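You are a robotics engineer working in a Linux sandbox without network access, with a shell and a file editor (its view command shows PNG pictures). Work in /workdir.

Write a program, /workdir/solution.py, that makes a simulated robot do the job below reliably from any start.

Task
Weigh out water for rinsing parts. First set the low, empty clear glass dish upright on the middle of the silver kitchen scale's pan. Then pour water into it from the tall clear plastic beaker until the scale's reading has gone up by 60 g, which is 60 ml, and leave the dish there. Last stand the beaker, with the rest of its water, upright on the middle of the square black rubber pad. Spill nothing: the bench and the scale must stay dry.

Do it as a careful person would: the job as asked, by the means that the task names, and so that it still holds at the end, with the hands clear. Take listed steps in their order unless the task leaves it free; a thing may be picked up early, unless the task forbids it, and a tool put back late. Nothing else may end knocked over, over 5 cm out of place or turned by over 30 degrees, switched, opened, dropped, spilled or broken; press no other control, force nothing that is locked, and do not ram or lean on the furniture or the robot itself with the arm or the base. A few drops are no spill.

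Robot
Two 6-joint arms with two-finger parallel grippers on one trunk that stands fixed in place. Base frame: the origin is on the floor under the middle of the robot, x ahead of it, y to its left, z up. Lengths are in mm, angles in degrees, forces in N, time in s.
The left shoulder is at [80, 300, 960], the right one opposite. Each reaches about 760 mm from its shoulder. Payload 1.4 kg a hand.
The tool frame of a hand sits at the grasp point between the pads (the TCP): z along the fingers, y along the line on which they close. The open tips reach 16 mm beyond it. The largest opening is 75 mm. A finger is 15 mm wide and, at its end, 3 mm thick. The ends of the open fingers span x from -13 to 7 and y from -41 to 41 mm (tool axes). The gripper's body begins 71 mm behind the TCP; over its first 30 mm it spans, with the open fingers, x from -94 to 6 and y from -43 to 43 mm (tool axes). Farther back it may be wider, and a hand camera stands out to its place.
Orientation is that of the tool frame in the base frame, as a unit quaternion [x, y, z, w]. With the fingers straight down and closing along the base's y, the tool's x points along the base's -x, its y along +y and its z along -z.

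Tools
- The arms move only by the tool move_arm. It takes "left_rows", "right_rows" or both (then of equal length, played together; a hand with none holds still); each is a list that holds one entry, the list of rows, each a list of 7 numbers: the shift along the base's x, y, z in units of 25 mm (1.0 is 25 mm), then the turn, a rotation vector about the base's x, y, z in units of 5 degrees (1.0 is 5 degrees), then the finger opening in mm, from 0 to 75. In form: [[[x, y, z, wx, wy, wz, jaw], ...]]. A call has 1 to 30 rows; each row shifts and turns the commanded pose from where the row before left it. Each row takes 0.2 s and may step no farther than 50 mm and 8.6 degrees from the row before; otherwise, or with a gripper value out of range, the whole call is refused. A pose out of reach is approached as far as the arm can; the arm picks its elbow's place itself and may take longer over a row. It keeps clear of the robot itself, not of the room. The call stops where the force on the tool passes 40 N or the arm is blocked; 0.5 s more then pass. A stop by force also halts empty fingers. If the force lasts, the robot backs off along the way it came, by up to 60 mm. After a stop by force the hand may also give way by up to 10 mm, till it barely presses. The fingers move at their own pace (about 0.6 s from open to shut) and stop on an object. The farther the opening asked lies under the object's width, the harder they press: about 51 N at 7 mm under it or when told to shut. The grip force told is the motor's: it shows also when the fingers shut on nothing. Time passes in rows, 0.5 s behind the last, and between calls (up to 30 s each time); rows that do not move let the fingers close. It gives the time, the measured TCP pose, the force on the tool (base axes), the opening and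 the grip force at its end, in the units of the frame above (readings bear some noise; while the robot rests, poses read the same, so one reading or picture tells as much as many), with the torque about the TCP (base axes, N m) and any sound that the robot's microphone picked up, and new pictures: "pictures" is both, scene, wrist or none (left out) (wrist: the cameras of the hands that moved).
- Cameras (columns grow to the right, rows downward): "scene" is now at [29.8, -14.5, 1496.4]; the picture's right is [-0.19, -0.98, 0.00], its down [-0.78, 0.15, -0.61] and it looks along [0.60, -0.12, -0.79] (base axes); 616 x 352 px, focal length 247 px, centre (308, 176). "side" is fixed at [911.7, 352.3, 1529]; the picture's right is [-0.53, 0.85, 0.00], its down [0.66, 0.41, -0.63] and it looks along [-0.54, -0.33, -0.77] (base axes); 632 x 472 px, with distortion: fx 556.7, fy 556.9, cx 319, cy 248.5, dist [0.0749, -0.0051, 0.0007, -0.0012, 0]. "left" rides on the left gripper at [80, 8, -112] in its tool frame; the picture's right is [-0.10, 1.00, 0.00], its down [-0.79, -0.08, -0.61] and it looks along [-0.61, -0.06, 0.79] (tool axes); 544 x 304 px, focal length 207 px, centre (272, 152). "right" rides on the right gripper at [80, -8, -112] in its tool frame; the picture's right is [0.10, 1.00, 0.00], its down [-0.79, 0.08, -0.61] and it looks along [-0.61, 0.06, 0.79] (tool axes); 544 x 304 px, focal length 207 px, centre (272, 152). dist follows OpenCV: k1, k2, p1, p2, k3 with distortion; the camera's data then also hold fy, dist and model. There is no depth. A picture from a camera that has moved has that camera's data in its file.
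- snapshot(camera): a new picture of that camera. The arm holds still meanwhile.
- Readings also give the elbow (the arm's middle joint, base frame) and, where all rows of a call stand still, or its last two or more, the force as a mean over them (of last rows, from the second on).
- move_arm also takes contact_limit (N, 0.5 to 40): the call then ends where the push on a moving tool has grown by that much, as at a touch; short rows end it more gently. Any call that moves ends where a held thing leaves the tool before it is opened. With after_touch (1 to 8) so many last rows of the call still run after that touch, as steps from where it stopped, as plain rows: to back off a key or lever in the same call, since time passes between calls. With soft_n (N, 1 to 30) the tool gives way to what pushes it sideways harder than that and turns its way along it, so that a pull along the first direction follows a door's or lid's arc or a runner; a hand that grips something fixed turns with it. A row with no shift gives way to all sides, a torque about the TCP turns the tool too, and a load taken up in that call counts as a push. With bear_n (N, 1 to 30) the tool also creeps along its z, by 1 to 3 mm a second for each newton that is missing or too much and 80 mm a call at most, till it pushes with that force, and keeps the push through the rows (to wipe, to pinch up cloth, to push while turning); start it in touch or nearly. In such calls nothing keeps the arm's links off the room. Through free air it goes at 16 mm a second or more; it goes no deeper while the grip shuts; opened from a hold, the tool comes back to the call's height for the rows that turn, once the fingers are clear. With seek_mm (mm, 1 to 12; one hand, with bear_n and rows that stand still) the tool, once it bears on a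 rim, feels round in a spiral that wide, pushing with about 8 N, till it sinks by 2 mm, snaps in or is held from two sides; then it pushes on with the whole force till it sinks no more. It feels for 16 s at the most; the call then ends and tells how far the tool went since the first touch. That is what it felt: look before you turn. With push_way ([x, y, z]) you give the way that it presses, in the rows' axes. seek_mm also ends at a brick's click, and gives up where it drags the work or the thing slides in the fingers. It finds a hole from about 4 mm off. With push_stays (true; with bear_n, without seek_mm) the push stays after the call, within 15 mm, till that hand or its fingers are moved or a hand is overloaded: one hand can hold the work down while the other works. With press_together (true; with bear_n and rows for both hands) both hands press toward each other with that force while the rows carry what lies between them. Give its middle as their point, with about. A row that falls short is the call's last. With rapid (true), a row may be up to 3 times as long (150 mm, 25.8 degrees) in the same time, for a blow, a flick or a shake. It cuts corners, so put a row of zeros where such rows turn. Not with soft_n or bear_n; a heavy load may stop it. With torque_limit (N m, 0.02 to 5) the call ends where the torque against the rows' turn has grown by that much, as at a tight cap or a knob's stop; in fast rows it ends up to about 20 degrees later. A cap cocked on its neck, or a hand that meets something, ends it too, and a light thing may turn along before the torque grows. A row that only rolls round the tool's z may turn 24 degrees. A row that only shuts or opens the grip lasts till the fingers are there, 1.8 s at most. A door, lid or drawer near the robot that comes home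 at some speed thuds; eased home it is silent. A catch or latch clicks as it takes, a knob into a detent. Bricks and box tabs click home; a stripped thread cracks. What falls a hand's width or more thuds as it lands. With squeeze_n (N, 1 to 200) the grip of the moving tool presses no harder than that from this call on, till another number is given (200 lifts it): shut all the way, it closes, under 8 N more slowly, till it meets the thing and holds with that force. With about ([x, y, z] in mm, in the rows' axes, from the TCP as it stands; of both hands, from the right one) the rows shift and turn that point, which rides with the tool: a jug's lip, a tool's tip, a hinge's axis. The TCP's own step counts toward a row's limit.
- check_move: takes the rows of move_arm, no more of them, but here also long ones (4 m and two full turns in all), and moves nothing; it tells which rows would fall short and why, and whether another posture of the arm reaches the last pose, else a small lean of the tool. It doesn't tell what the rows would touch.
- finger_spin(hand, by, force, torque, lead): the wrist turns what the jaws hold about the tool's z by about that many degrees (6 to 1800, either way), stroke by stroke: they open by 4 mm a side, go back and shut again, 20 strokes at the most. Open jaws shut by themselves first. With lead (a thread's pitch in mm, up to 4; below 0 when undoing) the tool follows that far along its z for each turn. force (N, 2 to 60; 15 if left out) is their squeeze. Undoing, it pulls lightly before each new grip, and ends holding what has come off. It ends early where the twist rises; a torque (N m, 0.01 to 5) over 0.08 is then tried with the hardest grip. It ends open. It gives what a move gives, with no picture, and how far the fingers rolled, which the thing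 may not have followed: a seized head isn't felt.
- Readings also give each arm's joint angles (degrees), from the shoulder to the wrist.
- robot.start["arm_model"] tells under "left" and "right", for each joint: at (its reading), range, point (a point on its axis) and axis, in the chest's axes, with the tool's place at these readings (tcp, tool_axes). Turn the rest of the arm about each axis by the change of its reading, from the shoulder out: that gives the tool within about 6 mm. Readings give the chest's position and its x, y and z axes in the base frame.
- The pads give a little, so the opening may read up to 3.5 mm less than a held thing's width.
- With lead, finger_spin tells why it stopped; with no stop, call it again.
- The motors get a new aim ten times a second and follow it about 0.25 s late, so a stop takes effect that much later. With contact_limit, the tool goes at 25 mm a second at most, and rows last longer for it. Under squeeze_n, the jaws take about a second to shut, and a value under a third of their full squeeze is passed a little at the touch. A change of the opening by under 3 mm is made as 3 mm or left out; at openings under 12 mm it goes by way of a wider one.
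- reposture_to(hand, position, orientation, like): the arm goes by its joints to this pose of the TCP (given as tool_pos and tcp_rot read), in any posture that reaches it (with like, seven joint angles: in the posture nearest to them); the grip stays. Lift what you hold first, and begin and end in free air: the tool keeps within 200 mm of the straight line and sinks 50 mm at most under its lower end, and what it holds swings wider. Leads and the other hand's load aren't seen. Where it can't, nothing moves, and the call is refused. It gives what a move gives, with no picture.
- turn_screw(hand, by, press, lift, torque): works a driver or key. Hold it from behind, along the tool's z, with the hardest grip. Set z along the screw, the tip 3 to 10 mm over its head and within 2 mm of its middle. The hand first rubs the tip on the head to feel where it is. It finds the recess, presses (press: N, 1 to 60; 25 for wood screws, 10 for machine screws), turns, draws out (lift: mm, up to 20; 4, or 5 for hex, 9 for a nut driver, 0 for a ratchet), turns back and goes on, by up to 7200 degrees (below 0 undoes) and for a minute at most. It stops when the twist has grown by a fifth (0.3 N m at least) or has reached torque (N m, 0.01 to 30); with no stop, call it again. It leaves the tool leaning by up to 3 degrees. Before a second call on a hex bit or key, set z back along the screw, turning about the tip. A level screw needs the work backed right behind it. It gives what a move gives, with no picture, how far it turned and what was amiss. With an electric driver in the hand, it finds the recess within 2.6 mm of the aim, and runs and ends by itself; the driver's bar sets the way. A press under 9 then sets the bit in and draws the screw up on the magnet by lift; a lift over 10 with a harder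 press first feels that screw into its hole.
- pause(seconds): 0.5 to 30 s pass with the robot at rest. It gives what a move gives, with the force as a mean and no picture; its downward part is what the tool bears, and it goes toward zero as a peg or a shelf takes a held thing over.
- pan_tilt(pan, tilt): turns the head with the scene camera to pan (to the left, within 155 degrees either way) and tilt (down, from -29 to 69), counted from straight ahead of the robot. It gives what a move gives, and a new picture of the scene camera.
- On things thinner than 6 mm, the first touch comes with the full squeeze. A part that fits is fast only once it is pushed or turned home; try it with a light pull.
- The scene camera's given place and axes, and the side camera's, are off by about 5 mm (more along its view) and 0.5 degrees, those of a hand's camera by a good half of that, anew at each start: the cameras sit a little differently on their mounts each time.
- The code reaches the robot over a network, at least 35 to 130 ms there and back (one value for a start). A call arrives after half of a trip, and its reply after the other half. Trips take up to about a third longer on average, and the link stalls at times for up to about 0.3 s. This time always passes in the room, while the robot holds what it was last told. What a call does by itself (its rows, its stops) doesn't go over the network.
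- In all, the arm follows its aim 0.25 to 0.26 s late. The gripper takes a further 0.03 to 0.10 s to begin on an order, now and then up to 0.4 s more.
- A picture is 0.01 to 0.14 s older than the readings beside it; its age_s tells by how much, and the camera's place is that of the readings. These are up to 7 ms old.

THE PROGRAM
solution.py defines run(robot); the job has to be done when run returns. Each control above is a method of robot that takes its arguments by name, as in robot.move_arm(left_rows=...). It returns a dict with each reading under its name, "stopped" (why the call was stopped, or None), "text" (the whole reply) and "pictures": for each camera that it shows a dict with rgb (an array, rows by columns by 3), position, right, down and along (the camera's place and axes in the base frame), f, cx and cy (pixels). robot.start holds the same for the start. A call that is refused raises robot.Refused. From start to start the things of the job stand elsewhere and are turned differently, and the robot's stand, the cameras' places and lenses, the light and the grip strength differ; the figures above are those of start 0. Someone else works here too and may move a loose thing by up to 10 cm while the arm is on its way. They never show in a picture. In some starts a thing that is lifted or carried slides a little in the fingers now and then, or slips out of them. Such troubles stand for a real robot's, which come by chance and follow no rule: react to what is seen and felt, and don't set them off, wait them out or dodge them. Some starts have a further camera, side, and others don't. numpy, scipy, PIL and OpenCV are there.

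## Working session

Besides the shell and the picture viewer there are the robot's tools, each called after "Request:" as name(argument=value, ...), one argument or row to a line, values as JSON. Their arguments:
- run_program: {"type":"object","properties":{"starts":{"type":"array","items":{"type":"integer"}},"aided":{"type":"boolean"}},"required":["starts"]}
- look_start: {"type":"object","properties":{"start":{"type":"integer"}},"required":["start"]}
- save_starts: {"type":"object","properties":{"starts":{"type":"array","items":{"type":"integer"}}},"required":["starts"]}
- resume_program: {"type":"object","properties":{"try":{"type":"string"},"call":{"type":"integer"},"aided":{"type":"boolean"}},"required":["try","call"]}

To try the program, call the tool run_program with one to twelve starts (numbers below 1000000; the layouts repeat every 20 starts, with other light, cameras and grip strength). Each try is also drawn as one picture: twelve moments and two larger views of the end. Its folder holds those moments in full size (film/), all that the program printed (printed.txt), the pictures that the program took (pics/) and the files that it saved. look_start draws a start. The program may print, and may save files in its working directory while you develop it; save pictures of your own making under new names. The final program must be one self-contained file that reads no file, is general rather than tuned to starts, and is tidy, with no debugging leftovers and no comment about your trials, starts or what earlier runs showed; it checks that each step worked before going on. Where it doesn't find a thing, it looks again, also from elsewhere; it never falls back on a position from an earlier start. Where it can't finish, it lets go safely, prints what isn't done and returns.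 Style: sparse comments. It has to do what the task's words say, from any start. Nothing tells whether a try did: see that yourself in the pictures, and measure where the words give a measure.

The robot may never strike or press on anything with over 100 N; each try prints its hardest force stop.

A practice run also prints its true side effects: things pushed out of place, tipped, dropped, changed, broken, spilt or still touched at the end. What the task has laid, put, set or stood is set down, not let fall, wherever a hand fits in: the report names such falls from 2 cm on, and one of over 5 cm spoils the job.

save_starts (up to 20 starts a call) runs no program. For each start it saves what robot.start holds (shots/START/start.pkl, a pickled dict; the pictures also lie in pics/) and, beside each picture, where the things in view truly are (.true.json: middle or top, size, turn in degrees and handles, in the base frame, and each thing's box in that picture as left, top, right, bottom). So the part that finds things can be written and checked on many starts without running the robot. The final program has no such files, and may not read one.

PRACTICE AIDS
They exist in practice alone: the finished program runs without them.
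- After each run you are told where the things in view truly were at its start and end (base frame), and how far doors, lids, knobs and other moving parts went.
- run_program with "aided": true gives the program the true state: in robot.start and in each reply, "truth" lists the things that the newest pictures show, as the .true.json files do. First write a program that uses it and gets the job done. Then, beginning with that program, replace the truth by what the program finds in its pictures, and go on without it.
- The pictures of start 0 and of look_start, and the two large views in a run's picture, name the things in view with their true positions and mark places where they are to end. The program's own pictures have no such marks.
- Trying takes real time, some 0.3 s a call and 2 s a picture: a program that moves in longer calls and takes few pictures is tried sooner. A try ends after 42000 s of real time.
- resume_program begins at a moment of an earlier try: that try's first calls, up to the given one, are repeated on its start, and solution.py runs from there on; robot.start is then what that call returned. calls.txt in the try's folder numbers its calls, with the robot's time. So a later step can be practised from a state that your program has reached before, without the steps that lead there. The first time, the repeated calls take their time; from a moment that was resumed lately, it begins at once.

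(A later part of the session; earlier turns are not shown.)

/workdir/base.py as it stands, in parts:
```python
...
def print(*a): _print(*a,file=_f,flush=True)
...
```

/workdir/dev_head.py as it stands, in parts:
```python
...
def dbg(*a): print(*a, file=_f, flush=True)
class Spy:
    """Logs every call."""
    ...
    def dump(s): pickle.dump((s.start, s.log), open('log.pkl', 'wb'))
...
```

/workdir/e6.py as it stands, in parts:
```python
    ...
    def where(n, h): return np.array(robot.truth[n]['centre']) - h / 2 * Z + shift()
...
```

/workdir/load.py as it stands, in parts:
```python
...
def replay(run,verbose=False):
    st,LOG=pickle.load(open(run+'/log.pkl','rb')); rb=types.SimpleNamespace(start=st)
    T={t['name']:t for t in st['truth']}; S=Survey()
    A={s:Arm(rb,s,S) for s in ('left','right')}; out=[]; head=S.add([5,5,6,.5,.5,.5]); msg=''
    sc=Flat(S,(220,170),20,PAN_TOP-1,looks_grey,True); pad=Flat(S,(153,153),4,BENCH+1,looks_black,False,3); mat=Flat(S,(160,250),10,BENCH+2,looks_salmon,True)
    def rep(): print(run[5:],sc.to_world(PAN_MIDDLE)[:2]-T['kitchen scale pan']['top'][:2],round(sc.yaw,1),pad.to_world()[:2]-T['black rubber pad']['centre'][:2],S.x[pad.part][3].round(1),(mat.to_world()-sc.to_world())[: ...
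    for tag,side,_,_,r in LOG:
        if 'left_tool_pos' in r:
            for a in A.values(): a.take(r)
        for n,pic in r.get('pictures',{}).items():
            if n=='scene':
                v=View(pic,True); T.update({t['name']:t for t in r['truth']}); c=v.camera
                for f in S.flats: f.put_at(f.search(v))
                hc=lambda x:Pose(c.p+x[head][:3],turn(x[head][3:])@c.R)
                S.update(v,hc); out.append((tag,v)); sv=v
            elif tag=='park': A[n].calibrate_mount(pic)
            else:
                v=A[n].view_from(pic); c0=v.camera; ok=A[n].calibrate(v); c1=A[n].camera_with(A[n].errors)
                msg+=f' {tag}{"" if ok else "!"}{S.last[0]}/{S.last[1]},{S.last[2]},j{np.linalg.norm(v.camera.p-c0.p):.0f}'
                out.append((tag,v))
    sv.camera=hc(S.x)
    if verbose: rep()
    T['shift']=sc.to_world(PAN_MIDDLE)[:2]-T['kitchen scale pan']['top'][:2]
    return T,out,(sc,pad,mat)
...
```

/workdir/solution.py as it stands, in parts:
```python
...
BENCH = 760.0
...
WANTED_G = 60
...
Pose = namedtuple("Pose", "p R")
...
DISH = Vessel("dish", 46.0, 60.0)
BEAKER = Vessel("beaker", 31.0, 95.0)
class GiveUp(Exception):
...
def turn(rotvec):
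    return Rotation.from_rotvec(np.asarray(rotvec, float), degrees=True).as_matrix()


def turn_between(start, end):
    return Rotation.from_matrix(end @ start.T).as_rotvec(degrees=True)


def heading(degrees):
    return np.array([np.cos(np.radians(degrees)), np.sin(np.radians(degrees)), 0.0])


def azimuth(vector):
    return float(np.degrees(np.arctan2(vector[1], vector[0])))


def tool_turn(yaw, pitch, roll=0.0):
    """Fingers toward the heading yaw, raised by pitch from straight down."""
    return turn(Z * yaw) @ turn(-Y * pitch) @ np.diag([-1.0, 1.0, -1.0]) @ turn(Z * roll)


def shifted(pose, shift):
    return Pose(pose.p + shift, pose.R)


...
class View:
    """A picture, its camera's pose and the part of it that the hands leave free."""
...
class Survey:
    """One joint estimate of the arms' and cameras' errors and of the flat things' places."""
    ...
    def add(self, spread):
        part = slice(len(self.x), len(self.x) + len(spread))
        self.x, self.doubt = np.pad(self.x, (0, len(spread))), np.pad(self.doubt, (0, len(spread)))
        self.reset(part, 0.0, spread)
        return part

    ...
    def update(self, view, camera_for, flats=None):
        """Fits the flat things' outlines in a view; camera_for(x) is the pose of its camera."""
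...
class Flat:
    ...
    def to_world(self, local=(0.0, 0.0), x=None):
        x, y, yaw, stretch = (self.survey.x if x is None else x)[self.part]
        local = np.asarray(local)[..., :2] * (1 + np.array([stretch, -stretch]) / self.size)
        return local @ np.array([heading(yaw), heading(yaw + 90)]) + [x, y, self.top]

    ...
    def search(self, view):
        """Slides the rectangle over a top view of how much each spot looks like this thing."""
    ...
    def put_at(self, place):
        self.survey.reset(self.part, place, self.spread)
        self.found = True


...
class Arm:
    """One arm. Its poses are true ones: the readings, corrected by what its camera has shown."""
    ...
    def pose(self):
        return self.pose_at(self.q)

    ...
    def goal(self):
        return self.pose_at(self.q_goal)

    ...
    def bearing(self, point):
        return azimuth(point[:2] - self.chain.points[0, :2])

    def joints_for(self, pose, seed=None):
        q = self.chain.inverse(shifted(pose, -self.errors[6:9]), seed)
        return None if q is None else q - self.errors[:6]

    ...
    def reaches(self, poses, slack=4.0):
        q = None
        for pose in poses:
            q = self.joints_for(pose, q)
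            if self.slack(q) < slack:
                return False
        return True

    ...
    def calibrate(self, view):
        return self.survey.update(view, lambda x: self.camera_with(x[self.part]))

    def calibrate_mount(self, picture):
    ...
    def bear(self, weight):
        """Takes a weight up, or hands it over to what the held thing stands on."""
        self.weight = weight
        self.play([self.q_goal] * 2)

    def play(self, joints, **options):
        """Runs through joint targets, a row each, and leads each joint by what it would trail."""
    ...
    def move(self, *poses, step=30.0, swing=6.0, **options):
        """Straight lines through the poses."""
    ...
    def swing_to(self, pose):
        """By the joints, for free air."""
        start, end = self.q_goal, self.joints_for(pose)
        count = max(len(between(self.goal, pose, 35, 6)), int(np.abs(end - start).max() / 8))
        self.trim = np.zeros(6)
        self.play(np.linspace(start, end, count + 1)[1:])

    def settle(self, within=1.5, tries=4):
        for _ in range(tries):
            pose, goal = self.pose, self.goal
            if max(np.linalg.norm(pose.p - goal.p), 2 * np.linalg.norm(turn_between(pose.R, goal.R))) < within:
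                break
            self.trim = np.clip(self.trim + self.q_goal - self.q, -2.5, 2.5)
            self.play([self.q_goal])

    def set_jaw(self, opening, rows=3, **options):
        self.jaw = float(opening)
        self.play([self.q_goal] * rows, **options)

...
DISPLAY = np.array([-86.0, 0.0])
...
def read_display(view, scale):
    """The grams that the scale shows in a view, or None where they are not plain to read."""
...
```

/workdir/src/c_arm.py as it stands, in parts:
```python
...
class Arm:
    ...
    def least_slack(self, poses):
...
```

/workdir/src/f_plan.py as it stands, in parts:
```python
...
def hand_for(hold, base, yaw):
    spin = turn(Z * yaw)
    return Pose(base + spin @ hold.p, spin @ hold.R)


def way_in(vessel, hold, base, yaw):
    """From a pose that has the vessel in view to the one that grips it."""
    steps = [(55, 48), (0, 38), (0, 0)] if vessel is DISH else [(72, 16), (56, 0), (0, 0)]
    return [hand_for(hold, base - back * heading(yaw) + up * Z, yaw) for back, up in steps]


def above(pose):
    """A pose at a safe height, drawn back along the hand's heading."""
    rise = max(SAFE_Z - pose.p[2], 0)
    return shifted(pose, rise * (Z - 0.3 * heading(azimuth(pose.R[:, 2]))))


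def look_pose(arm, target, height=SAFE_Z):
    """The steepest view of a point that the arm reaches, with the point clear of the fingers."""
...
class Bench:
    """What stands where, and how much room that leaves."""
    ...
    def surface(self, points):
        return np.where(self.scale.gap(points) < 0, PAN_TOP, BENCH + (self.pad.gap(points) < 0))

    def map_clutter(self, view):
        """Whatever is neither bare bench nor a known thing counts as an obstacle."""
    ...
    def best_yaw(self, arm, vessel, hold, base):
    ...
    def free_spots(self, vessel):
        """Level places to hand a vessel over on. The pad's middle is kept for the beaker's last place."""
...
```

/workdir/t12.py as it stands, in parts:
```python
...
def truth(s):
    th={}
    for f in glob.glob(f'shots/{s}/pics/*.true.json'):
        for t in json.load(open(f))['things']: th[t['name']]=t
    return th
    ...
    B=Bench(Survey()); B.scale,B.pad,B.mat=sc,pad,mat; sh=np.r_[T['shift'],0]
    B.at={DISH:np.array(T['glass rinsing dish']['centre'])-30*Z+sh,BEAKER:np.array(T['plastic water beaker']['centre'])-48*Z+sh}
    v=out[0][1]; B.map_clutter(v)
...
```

View /workdir/v/a.png

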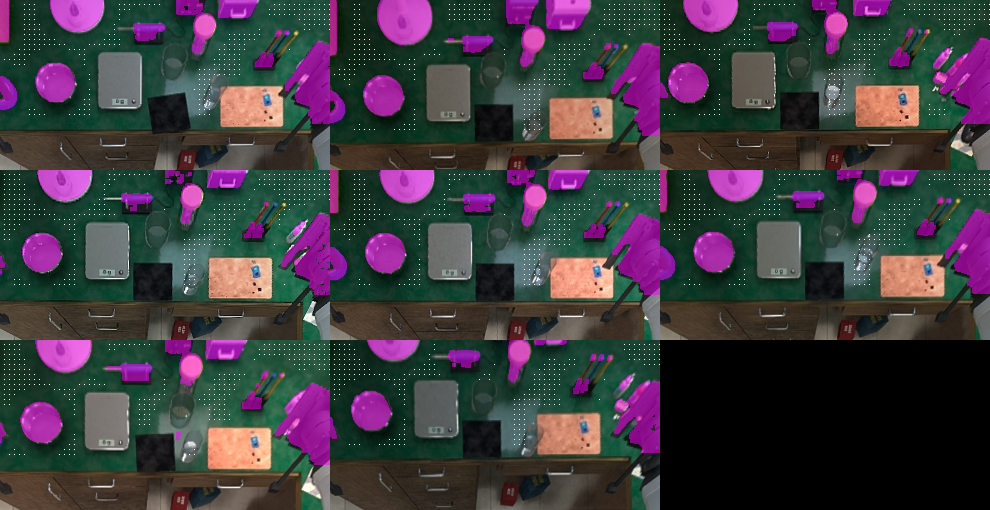

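```bash
cd /workdir; cat > src/g_pour.py <<'E'
def kept_at(tilt):
    """Millilitres that the beaker can hold at a tilt."""
    radius, across = BEAKER.radius - 1.5, np.linspace(-1, 1, 101)
    depth = np.clip(BEAKER.height - 2 - radius * (1 - across) * np.tan(np.radians(tilt)), 0, None)
    return np.pi * radius ** 2 * np.average(depth, weights=np.sqrt(1 - across ** 2)) / 1000


def tilt_keeping(volume):
    tilts = np.arange(89.5, -0.1, -0.5)
    return float(np.interp(volume, [kept_at(tilt) for tilt in tilts], tilts))


def pour_pose(hold, dish, yaw, tilt):
    """The lip lies over the dish, and the beaker's wall clears the rim. It tips forward and to the right."""
    way = yaw - 60
    inside = np.interp(tilt, [0, 30, 50], [-20, 15, 32])
    over = np.interp(tilt, [0, 30, 50, 60, 70, 80], [54, 56, 46, 35, 27, 21])
    lip = dish + (inside - DISH.radius) * heading(way) + (DISH.height + over) * Z
    upright = hand_for(hold, -BEAKER.radius * heading(way) - BEAKER.height * Z, yaw)
    tip = turn(tilt * heading(way + 90))
    return Pose(lip + tip @ upright.p, tip @ upright.R)


def watch_poses(arm, display):
    """Views of the display from the right, with the hand rolled away from the pouring one."""
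    poses = []
    for side, rise, distance, swerve, pitch, roll in ((-105, 46, 185, 22, 76, -102), (-98, 42, 190, 28, 80, -98),
                                                      (-126, 34, 190, -15, 79, -90)):
        camera = display + distance * (np.cos(np.radians(rise)) * heading(side) + np.sin(np.radians(rise)) * Z)
        R = tool_turn(arm.bearing(display) + swerve, pitch, roll)
        poses.append(Pose(camera - R @ arm.mount.p, R))
    return [pose for pose in poses if arm.reaches([pose])]


E
cat > src/h_job.py <<'E'
class Retry(Exception):
    pass


class Job:
    def __init__(self, robot):
        self.robot, self.survey = robot, Survey()
        self.left, self.right = Arm(robot, "left", self.survey), Arm(robot, "right", self.survey)
        self.head = self.survey.add([5, 5, 6, 0.5, 0.5, 0.5])
        self.bench = Bench(self.survey)
        self.at, self.working = self.bench.at, None

    def travel(self, arm, pose):
        if arm.goal.p[2] < SAFE_Z - 10:
            arm.move(above(arm.goal), step=20)
        arm.swing_to(pose)

    def park(self, arm):
        self.travel(arm, Pose(np.array([400.0, 410 * arm.outward, 1010]), tool_turn(18 * arm.outward, 60)))
        if self.working is arm:
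            self.working = None

    def use(self, arm):
        if self.working not in (None, arm):
            self.park(self.working)
        self.working = arm

    def look(self, arm, tag=''):
        self.robot.tag = tag
        view = arm.look()
        c0 = view.camera; ok = arm.calibrate(view); dbg('  look', len(self.robot.log), tag, arm.side, ok, *self.survey.last, view.camera.p - c0.p)
        return view

    def look_at(self, arm, point, height=SAFE_Z, tag=''):
        self.use(arm)
        self.travel(arm, look_pose(arm, point, height))
        return self.look(arm, tag)

    def overview(self):
        self.use(None)
        self.robot.tag = 'scene'
        view = View(self.robot.pan_tilt(pan=0, tilt=52)["pictures"]["scene"], distant=True)
        for flat in self.survey.flats:
            place = flat.search(view)
            if place is not None:
                flat.put_at(place)
        camera = view.camera
        self.survey.update(view, lambda x: Pose(camera.p + x[self.head][:3], turn(x[self.head][3:]) @ camera.R))
        return view

    def survey_bench(self):
        for arm in (self.left, self.right):
            self.park(arm)
            arm.calibrate_mount(self.robot.snapshot(camera=arm.side)["pictures"][arm.side])
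        scene = self.overview()
        pad = self.bench.pad.to_world()
        views = [scene, self.look_at(self.left, (pad + self.bench.pan) / 2, SAFE_Z + 50, 'wide'),
                 self.look_at(self.left, pad + [100, -40, 30], SAFE_Z + 20, 'wide'),
                 self.look_at(self.right, pad + [50, -80, 30], SAFE_Z + 70, 'wide')]
        for vessel in (DISH, BEAKER):
            self.at[vessel] = self.locate(views, vessel)
        self.bench.map_clutter(scene)
        self.look_at(self.right, self.at[BEAKER] + 45 * Z, tag='beaker')

    def locate(self, views, vessel):
        t = self.robot.truth[{'dish': 'glass rinsing dish', 'beaker': 'plastic water beaker'}[vessel.name]]
        shift = np.r_[self.bench.pan[:2] - self.robot.truth['kitchen scale pan']['top'][:2], 0]
        base = np.array(t['centre']) + shift
        base[2] = self.bench.surface(base)
        return base

    def show(self, tag, arm, vessel):
        t = self.robot.truth[{'dish': 'glass rinsing dish', 'beaker': 'plastic water beaker'}[vessel.name]]
        shift = np.r_[self.bench.pan[:2] - self.robot.truth['kitchen scale pan']['top'][:2], 0]
        dbg(tag, len(self.robot.log), arm.side, vessel.name, 'err', arm.pose.p - arm.goal.p, 'in hand', (np.array(t['centre']) + shift - arm.pose.p) @ turn(Z * azimuth(arm.pose.R[:, 2])), 'tilt', t['tilt'], 'w', arm.opening)

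    def take(self, vessel, plan):
        arm, hold, yaw = plan.arm, plan.hold, plan.start_yaw
        dbg('take', vessel.name, arm.side, round(plan.merit, 1), hold.p, round(np.degrees(np.arccos(-hold.R[2, 2]))), round(yaw), round(plan.end_yaw), plan.lift)
        seen = self.locate([self.look_at(arm, self.at[vessel] + vessel.height / 2 * Z, tag=vessel.name)], vessel)
        self.expect(vessel, seen)
        near = way_in(vessel, hold, seen, yaw)[0]
        arm.jaw = vessel.opening
        self.travel(arm, above(near))
        arm.move(near, step=15)
        seen = self.locate([self.look(arm, vessel.name + ' near')], vessel)
        self.expect(vessel, seen)
        _, ready, grip = way_in(vessel, hold, seen, yaw)
        arm.move(ready, step=12)
        arm.settle()
        arm.move(grip, step=8)
        arm.settle(2.5, 2)
        arm.set_jaw(0, squeeze_n=vessel.squeeze)
        self.look(arm, vessel.name + ' shut'); self.show('shut', arm, vessel)
        if not vessel.grip_range[0] < arm.opening < vessel.grip_range[1]:
            raise Retry(f"the grip missed the {vessel.name}")
        arm.weight, arm.weight_at = vessel.weight, (25 * Z - hold.p) @ hold.R
        arm.move(hand_for(hold, np.r_[seen[:2], BENCH + plan.lift], yaw), step=8)
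        arm.settle(3, 2)
        self.look(arm, vessel.name + ' held'); self.show('lifted', arm, vessel)

    def expect(self, vessel, seen):
        moved = np.linalg.norm(seen - self.at[vessel])
        self.at[vessel] = seen
        if moved > 20:
            raise Retry(f"the {vessel.name} has moved")

    def put(self, vessel, plan, where):
        arm, hold, yaw = plan.arm, plan.hold, plan.end_yaw
        arm.move(hand_for(hold, np.r_[where()[:2], BENCH + plan.lift], yaw), step=15)
        self.look(arm, vessel.name + ' held'); self.show('over', arm, vessel)
        arm.move(hand_for(hold, where() + 12 * Z, yaw), step=6)
        arm.settle()
        arm.move(hand_for(hold, where() - Z, yaw), step=4)
        arm.bear(0)
        self.at[vessel] = where()
        self.let_go(arm, vessel)

    def let_go(self, arm, vessel):
        arm.weight = 0
        arm.set_jaw(vessel.opening)
        back = -heading(azimuth(arm.goal.R[:, 2]))
        arm.move(shifted(arm.goal, 40 * Z if vessel is DISH else 66 * back + 6 * Z), step=10)
        arm.move(above(arm.goal), step=20)

    def relay(self, vessel, onward):
        """Has the right arm set a vessel where onward(spot) finds a plan for the left one."""
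        start = self.at[vessel]
        spots = [spot for spot in self.bench.free_spots(vessel)
                 if all(np.linalg.norm((spot - arm.chain.points[0])[:2]) < 670 for arm in (self.left, self.right))]
        for spot in sorted(spots, key=lambda spot: np.linalg.norm(spot - start))[:15]:
            plan = self.bench.plan(self.right, vessel, start, spot)
            if plan and onward(spot):
                self.take(vessel, plan)
                return self.put(vessel, plan, lambda: spot)
        raise GiveUp(f"no arm can bring the {vessel.name} to its place")

    def attempts(self, vessel, step):
        for _ in range(8):
            try:
                if step():
                    return
            except (Retry, Stopped) as trouble:
                dbg('TROUBLE', trouble)
                arm = self.working
                if arm.jaw == 0:
                    self.let_go(arm, vessel)
                self.at[vessel] = self.locate([self.look_at(arm, self.at[vessel] + 30 * Z, SAFE_Z + 40, 'again')], vessel)
        raise GiveUp(f"the {vessel.name} is not in its place")

    def dish_to_pan(self):
        bench = self.bench
        if np.linalg.norm(self.at[DISH] - bench.pan) > 8:
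            plans = [plan for plan in (bench.plan(arm, DISH, self.at[DISH], bench.pan) for arm in (self.left, self.right)) if plan]
            if not plans:
                self.relay(DISH, lambda spot: bench.plan(self.left, DISH, spot, bench.pan))
                return False
            plan = max(plans, key=lambda plan: round(plan.merit / 4))
            self.take(DISH, plan)
            self.put(DISH, plan, lambda: bench.pan)
        view = self.look_at(self.left, bench.pan - 30 * X, tag='dish on pan')
        self.at[DISH] = self.locate([view], DISH)
        dbg('dish off by', self.at[DISH] - bench.pan, 'reads', read_display(view, bench.scale), *read_display.last)
        return np.linalg.norm(self.at[DISH] - bench.pan) < 8

    def reading(self):
        last = None
        for _ in range(6):
            grams = read_display(self.look(self.right, 'read'), self.bench.scale)
            dbg('    reads', grams, *read_display.last)
            if grams is not None and grams == last:
                return grams
            last = grams
            self.robot.pause(seconds=0.6)
        raise GiveUp("the scale's display can't be read")

    def pour(self):
        bench, arm = self.bench, self.left
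        plan = bench.plan(arm, BEAKER, self.at[BEAKER])
        if not plan:
            self.relay(BEAKER, lambda spot: bench.plan(arm, BEAKER, spot))
            return False
        self.take(BEAKER, plan)
        hold, dish = plan.hold, self.at[DISH]
        yaw = max(arm.bearing(dish) - np.arange(10, 31, 5),
                  key=lambda yaw: arm.least_slack([pour_pose(hold, dish, yaw, tilt) for tilt in (0, 50, 85)]))
        by_display = [hand_for(hold, base, arm.bearing(base)) for base in (dish + [-112, y, LIFT - 18] for y in (-70, 70))]
        arm.move(*by_display, pour_pose(hold, dish, yaw, 0), step=15)
        self.look(arm, 'beaker held'); self.show('by dish', arm, BEAKER)
        watch = watch_poses(self.right, bench.scale.to_world(DISPLAY))[0]
        self.right.jaw = 4.0
        self.right.swing_to(shifted(watch, [-40, -40, 70]))
        self.right.move(watch, step=20)
        empty = self.reading()
        tilt, volume, poured = 0.0, 185.0, 0

        def tilts(start, end, pace):
            return [pour_pose(hold, dish, yaw, a) for a in np.linspace(start, end, int(np.ceil(abs(end - start) / pace)) + 1)[1:]]

        for _ in range(14):
            missing = WANTED_G - poured
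            if missing <= 1:
                break
            share = 0.68
            portion = min(missing if missing < 10 else 0.85 * missing, 40)
            rest, peak = tilt_keeping(volume + 25), tilt_keeping(volume - 6 - portion / share)
            arm.move(*tilts(tilt, rest, 4)); arm.settle(1.0)
            tilt = rest
            rise = [pour_pose(hold, dish, yaw, a) for a in np.arange(peak, rest, -3)[::-1]]
            arm.play([arm.joints_for(pose, arm.q) for pose in [*rise, rise[-1], *tilts(peak, rest, 6)]])
            self.robot.pause(seconds=0.6)
            gain = self.reading() - empty - poured
            poured += gain
            arm.weight = BEAKER.weight - 0.0098 * poured
            dbg('pulse', round(rest, 1), round(peak, 1), 'kept', round(kept_at(peak), 1), 'aim', portion, 'gain', gain, 'sum', poured, 'err', arm.pose.p - arm.goal.p, turn_between(arm.goal.R, arm.pose.R))
            volume = kept_at(peak) + 6 + gain * (1 - share) / share
        self.look(arm, 'beaker tilted')
        arm.move(*tilts(tilt, 0, 5))
        dbg('POURED', self.reading() - empty)
        self.right.move(shifted(watch, [-40, -40, 70]))
        self.park(self.right)
        arm.move(*by_display[::-1], step=15)
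        plan = plan._replace(end_yaw=bench.best_yaw(arm, BEAKER, hold, bench.pad.to_world())[1])
        self.put(BEAKER, plan, bench.pad.to_world)
        view = self.look_at(arm, bench.pad.to_world() + 30 * Z, tag='beaker on pad')
        dbg('beaker off by', self.locate([view], BEAKER) - bench.pad.to_world())
        self.look_at(arm, bench.pan - 30 * X, tag='final')
        return True


def run(robot):
    robot = Spy(robot)
    try:
        job = Job(robot)
        job.survey_bench()
        job.attempts(DISH, job.dish_to_pan)
        job.attempts(BEAKER, job.pour)
        job.use(None)
    except Exception:
        import traceback; dbg(traceback.format_exc()); print('FAILED')
    finally:
        robot.dump()
E
sed -i 's/\[a-f\]_/[a-g]_/' load.py; cat > mk.sh <<'E'
#!/bin/bash
cd /workdir; cat src/[a-g]_*.py dev_head.py src/h_job.py > solution.py; python3 -m py_compile solution.py
E
./mk.sh; python3 -c "
from load import *
print([(a,round(kept_at(a))) for a in (0,30,40,50,55,60,62,65,70,75,80,85,89)])"
```

```text
[(0, 254), (30, 208), (40, 187), (50, 158), (55, 139), (60, 115), (62, 105), (65, 89), (70, 65), (75, 43), (80, 24), (85, 8), (89, 1)]
```

Request:
run_program(
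  starts=[0,2,7,17],
  aided=true,
)

```text
start 0: the program ran to its end; ended at 169 s after 120 calls; force stops 0; side effects: none; picture: runs/012_start0/film.png
truly, at the start (base frame, mm): glass rinsing dish middle [640.0, -80.0, 790.0], turned -1.0 degrees; kitchen scale pan top [638.0, 80.0, 778.0], turned -90.0 degrees; plastic water beaker middle [496.0, -227.0, 808.0], turned 3.0 degrees; black rubber pad middle [510.0, -100.0, 760.0], turned 180.0 degrees; steel parts dish middle [590.0, 320.0, 781.0], turned 180.0 degrees; kitchen scale tare button middle [534.0, 25.0, 779.0], slid to -0.0 (shut 0.0, open 2.0); masking tape middle [570.0, 550.0, 772.0], turned 180.0 degrees
truly, at the end (base frame, mm): glass rinsing dish middle [639.0, 80.0, 808.0], turned 12.0 degrees; kitchen scale pan top [638.0, 80.0, 778.0], turned -90.0 degrees; plastic water beaker middle [516.0, -106.0, 809.0], turned 10.0 degrees; black rubber pad middle [510.0, -100.0, 760.0], turned 180.0 degrees; square processor chip middle [480.0, -525.0, 763.0], turned -172.0 degrees; salmon soldering mat middle [525.0, -448.0, 761.0], turned 180.0 degrees; black memory chip middle [502.0, -504.0, 763.0], turned -149.0 degrees; blue repaired board middle [550.0, -510.0, 764.0], turned -168.0 degrees; steel parts dish middle [590.0, 320.0, 781.0], turned 180.0 degrees; masking tape middle [570.0, 550.0, 772.0], turned 180.0 degrees; cut shield lid middle [590.0, -500.0, 763.0], turned -103.0 degrees; red precision screwdriver middle [697.0, -475.0, 819.0], turned 180.0 degrees; blue precision screwdriver middle [697.0, -503.0, 819.0], turned 180.0 degrees; yellow oil bottle cap middle [584.0, -668.0, 828.0], turned 180.0 degrees; yellow precision screwdriver middle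 [697.0, -531.0, 819.0], turned 180.0 degrees; yellow oil bottle middle [584.0, -668.0, 786.0], turned 180.0 degrees
truly, parts that move: kitchen scale tare button slides from 0 (shut) to 2 (open) mm: -0 at the start, -0 to -0 on the way, -0 at the end; top bench drawer slides from 0 (shut) to 340 (open) mm: 0 at the start, 0 to 0 on the way, 0 at the end; soldering heat knob turns from 0 (shut) to 90 (open) degrees: 0 at the start, 0 to 0 on the way, 0 at the end; shallow bench drawer slides from 0 (shut) to 340 (open) mm: 0 at the start, 0 to 0 on the way, 0 at the end; desk fan speed dial turns from 0 (shut) to 120 (open) degrees: 0 at the start, 0 to 0 on the way, 0 at the end; desk fan vanes turns from 0 (shut) to 180 (open) degrees: -0 at the start, -0 to -0 on the way, -0 at the end; middle bench drawer slides from 0 (shut) to 340 (open) mm: 0 at the start, 0 to 0 on the way, 0 at the end

start 2: the program ran to its end; ended at 195 s after 143 calls; force stops 0; side effects: water beaker is still touched; picture: runs/012_start2/film.png
truly, at the start (base frame, mm): glass rinsing dish middle [676.0, -130.0, 790.0], turned 90.0 degrees; kitchen scale pan top [638.0, 80.0, 778.0], turned -90.0 degrees; plastic water beaker middle [543.0, -278.0, 808.0], turned -135.0 degrees; black rubber pad middle [499.0, -116.0, 760.0], turned -171.0 degrees; steel parts dish middle [590.0, 320.0, 781.0], turned 180.0 degrees; salmon soldering mat middle [525.0, -448.0, 761.0], turned 180.0 degrees; kitchen scale tare button middle [534.0, 25.0, 779.0], slid to -0.0 (shut 0.0, open 2.0); square processor chip middle [480.0, -525.0, 763.0], turned -172.0 degrees; masking tape middle [570.0, 550.0, 772.0], turned 180.0 degrees
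truly, at the end (base frame, mm): glass rinsing dish middle [632.0, 76.0, 808.0], turned 97.0 degrees; kitchen scale pan top [638.0, 80.0, 778.0], turned -90.0 degrees; plastic water beaker middle [669.0, 164.0, 827.0], turned -149.0 degrees; black rubber pad middle [499.0, -116.0, 760.0], turned -171.0 degrees; kitchen scale tare button middle [534.0, 25.0, 779.0], slid to -0.0 (shut 0.0, open 2.0); kitchen scale middle [620.0, 80.0, 769.0], turned -90.0 degrees; steel parts dish middle [590.0, 320.0, 781.0], turned 180.0 degrees; desk fan speed dial middle [865.0, 250.0, 807.0], turned to 0.0 degrees (shut 0.0, open 120.0); top bench drawer middle [629.0, 121.0, 646.0], slid to 0.0 (shut 0.0, open 340.0); blue soldering iron middle [805.0, -2.0, 794.0], turned 180.0 degrees; black iron rest middle [805.0, -35.0, 781.0], turned 180.0 degrees; desk fan middle [935.0, 250.0, 959.0], turned -90.0 degrees; desk fan vanes middle [893.0, 250.0, 1025.0], turned to -0.0 degrees (shut 0.0, open 180.0); soldering iron lead middle [831.0, -150.0, 770.0]; middle bench drawer middle [623.0, 121.0, 491.0], slid to 0.0 (shut 0.0, open 340.0); masking tape middle [570.0, 550.0, 772.0], turned 180.0 degrees
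truly, parts that move: kitchen scale tare button slides from 0 (shut) to 2 (open) mm: -0 at the start, -0 to -0 on the way, -0 at the end; top bench drawer slides from 0 (shut) to 340 (open) mm: 0 at the start, 0 to 0 on the way, 0 at the end; shallow bench drawer slides from 0 (shut) to 340 (open) mm: 0 at the start, 0 to 0 on the way, 0 at the end; soldering heat knob turns from 0 (shut) to 90 (open) degrees: 0 at the start, 0 to 0 on the way, 0 at the end; curing start key slides from 0 (shut) to 2 (open) mm: -0 at the start, -0 to -0 on the way, -0 at the end; desk fan speed dial turns from 0 (shut) to 120 (open) degrees: 0 at the start, 0 to 0 on the way, 0 at the end; desk fan vanes turns from 0 (shut) to 180 (open) degrees: -0 at the start, -0 to -0 on the way, -0 at the end; middle bench drawer slides from 0 (shut) to 340 (open) mm: 0 at the start, 0 to 0 on the way, 0 at the end
FAILED

start 7: the program ran to its end; ended at 183 s after 133 calls; force stops 0; side effects: none; picture: runs/012_start7/film.png
truly, at the start (base frame, mm): glass rinsing dish middle [678.0, 3.0, 790.0], turned 96.0 degrees; kitchen scale pan top [638.0, 180.0, 778.0], turned -90.0 degrees; plastic water beaker middle [547.0, -123.0, 808.0], turned -118.0 degrees; black rubber pad middle [510.0, 0.0, 760.0], turned 180.0 degrees; kitchen scale tare button middle [534.0, 125.0, 779.0], slid to -0.0 (shut 0.0, open 2.0)
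truly, at the end (base frame, mm): glass rinsing dish middle [633.0, 180.0, 808.0], turned 103.0 degrees; kitchen scale pan top [638.0, 180.0, 778.0], turned -90.0 degrees; plastic water beaker middle [512.0, 0.0, 809.0], turned -110.0 degrees; black rubber pad middle [510.0, 0.0, 760.0], turned 180.0 degrees; square processor chip middle [480.0, -425.0, 763.0], turned -172.0 degrees; salmon soldering mat middle [525.0, -348.0, 761.0], turned 180.0 degrees; blue repaired board middle [550.0, -410.0, 764.0], turned -168.0 degrees; steel parts dish middle [590.0, 420.0, 781.0], turned 180.0 degrees; yellow oil bottle cap middle [584.0, -568.0, 828.0], turned 180.0 degrees; cut shield lid middle [590.0, -400.0, 763.0], turned -103.0 degrees; yellow oil bottle middle [584.0, -568.0, 786.0], turned 180.0 degrees; small shield plate middle [549.0, -574.0, 760.0], turned 180.0 degrees; long white connector middle [593.0, -537.0, 761.0], turned 180.0 degrees; amber flux bottle cap middle [599.0, -618.0, 820.0], turned 180.0 degrees; left mouse button middle [451.0, -671.0, 781.0], slid to -0.0 (shut 0.0, open 1.0); black computer mouse middle [423.0, -674.0, 777.0], turned 158.0 degrees
truly, parts that move: kitchen scale tare button slides from 0 (shut) to 2 (open) mm: -0 at the start, -0 to -0 on the way, -0 at the end; left mouse button slides from 0 (shut) to 1 (open) mm: -0 at the start, -0 to -0 on the way, -0 at the end; top bench drawer slides from 0 (shut) to 340 (open) mm: 0 at the start, 0 to 0 on the way, 0 at the end; soldering heat knob turns from 0 (shut) to 90 (open) degrees: 0 at the start, 0 to 0 on the way, 0 at the end; desk fan speed dial turns from 0 (shut) to 120 (open) degrees: 0 at the start, 0 to 0 on the way, 0 at the end; desk fan vanes turns from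 0 (shut) to 180 (open) degrees: -0 at the start, -0 to -0 on the way, -0 at the end; shallow bench drawer slides from 0 (shut) to 340 (open) mm: 0 at the start, 0 to 0 on the way, 0 at the end; middle bench drawer slides from 0 (shut) to 340 (open) mm: 0 at the start, 0 to 0 on the way, 0 at the end

start 17: the program ran to its end; ended at 213 s after 155 calls; force stops 0; side effects: none; picture: runs/012_start17/film.png
truly, at the start (base frame, mm): glass rinsing dish middle [698.0, -57.0, 790.0], turned 80.0 degrees; kitchen scale pan top [688.0, 130.0, 778.0], turned -90.0 degrees; plastic water beaker middle [514.0, -230.0, 808.0], turned -20.0 degrees; black rubber pad middle [560.0, -50.0, 760.0], turned 180.0 degrees; steel parts dish middle [640.0, 370.0, 781.0], turned 180.0 degrees; kitchen scale tare button middle [584.0, 75.0, 779.0], slid to -0.0 (shut 0.0, open 2.0)
truly, at the end (base frame, mm): glass rinsing dish middle [687.0, 133.0, 808.0], turned 90.0 degrees; kitchen scale pan top [688.0, 130.0, 778.0], turned -90.0 degrees; plastic water beaker middle [564.0, -51.0, 809.0], turned -5.0 degrees; black rubber pad middle [560.0, -50.0, 760.0], turned 180.0 degrees; tiny power chip middle [518.0, -450.0, 763.0], turned -126.0 degrees; black memory chip middle [552.0, -454.0, 763.0], turned -149.0 degrees; salmon soldering mat middle [575.0, -398.0, 761.0], turned 180.0 degrees; blue repaired board middle [600.0, -460.0, 764.0], turned -168.0 degrees; steel parts dish middle [640.0, 370.0, 781.0], turned 180.0 degrees; yellow oil bottle cap middle [634.0, -618.0, 828.0], turned 180.0 degrees; masking tape middle [620.0, 600.0, 772.0], turned 180.0 degrees; yellow oil bottle middle [634.0, -618.0, 786.0], turned 180.0 degrees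; patterned cloth scrap middle [449.0, -720.0, 760.0], its own corners [[525.0, -706.0, 760.0], [414.0, -651.0, 760.0], [373.0, -734.0, 760.0], [485.0, -788.0, 760.0]], 100% lying open; red precision screwdriver middle [747.0, -425.0, 819.0], turned 180.0 degrees; blue precision screwdriver middle [747.0, -453.0, 819.0], turned 180.0 degrees; yellow precision screwdriver middle [747.0, -481.0, 819.0], turned 180.0 degrees
truly, parts that move: kitchen scale tare button slides from 0 (shut) to 2 (open) mm: -0 at the start, -0 to -0 on the way, -0 at the end; top bench drawer slides from 0 (shut) to 340 (open) mm: 0 at the start, 0 to 0 on the way, 0 at the end; left mouse button slides from 0 (shut) to 1 (open) mm: -0 at the start, -0 to -0 on the way, -0 at the end; soldering heat knob turns from 0 (shut) to 90 (open) degrees: 0 at the start, 0 to 0 on the way, 0 at the end; desk fan speed dial turns from 0 (shut) to 120 (open) degrees: 0 at the start, 0 to 0 on the way, 0 at the end; middle bench drawer slides from 0 (shut) to 340 (open) mm: 0 at the start, 0 to 0 on the way, 0 at the end; desk fan vanes turns from 0 (shut) to 180 (open) degrees: -0 at the start, -0 to -0 on the way, -0 at the end; shallow bench drawer slides from 0 (shut) to 340 (open) mm: 0 at the start, 0 to 0 on the way, 0 at the end
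```

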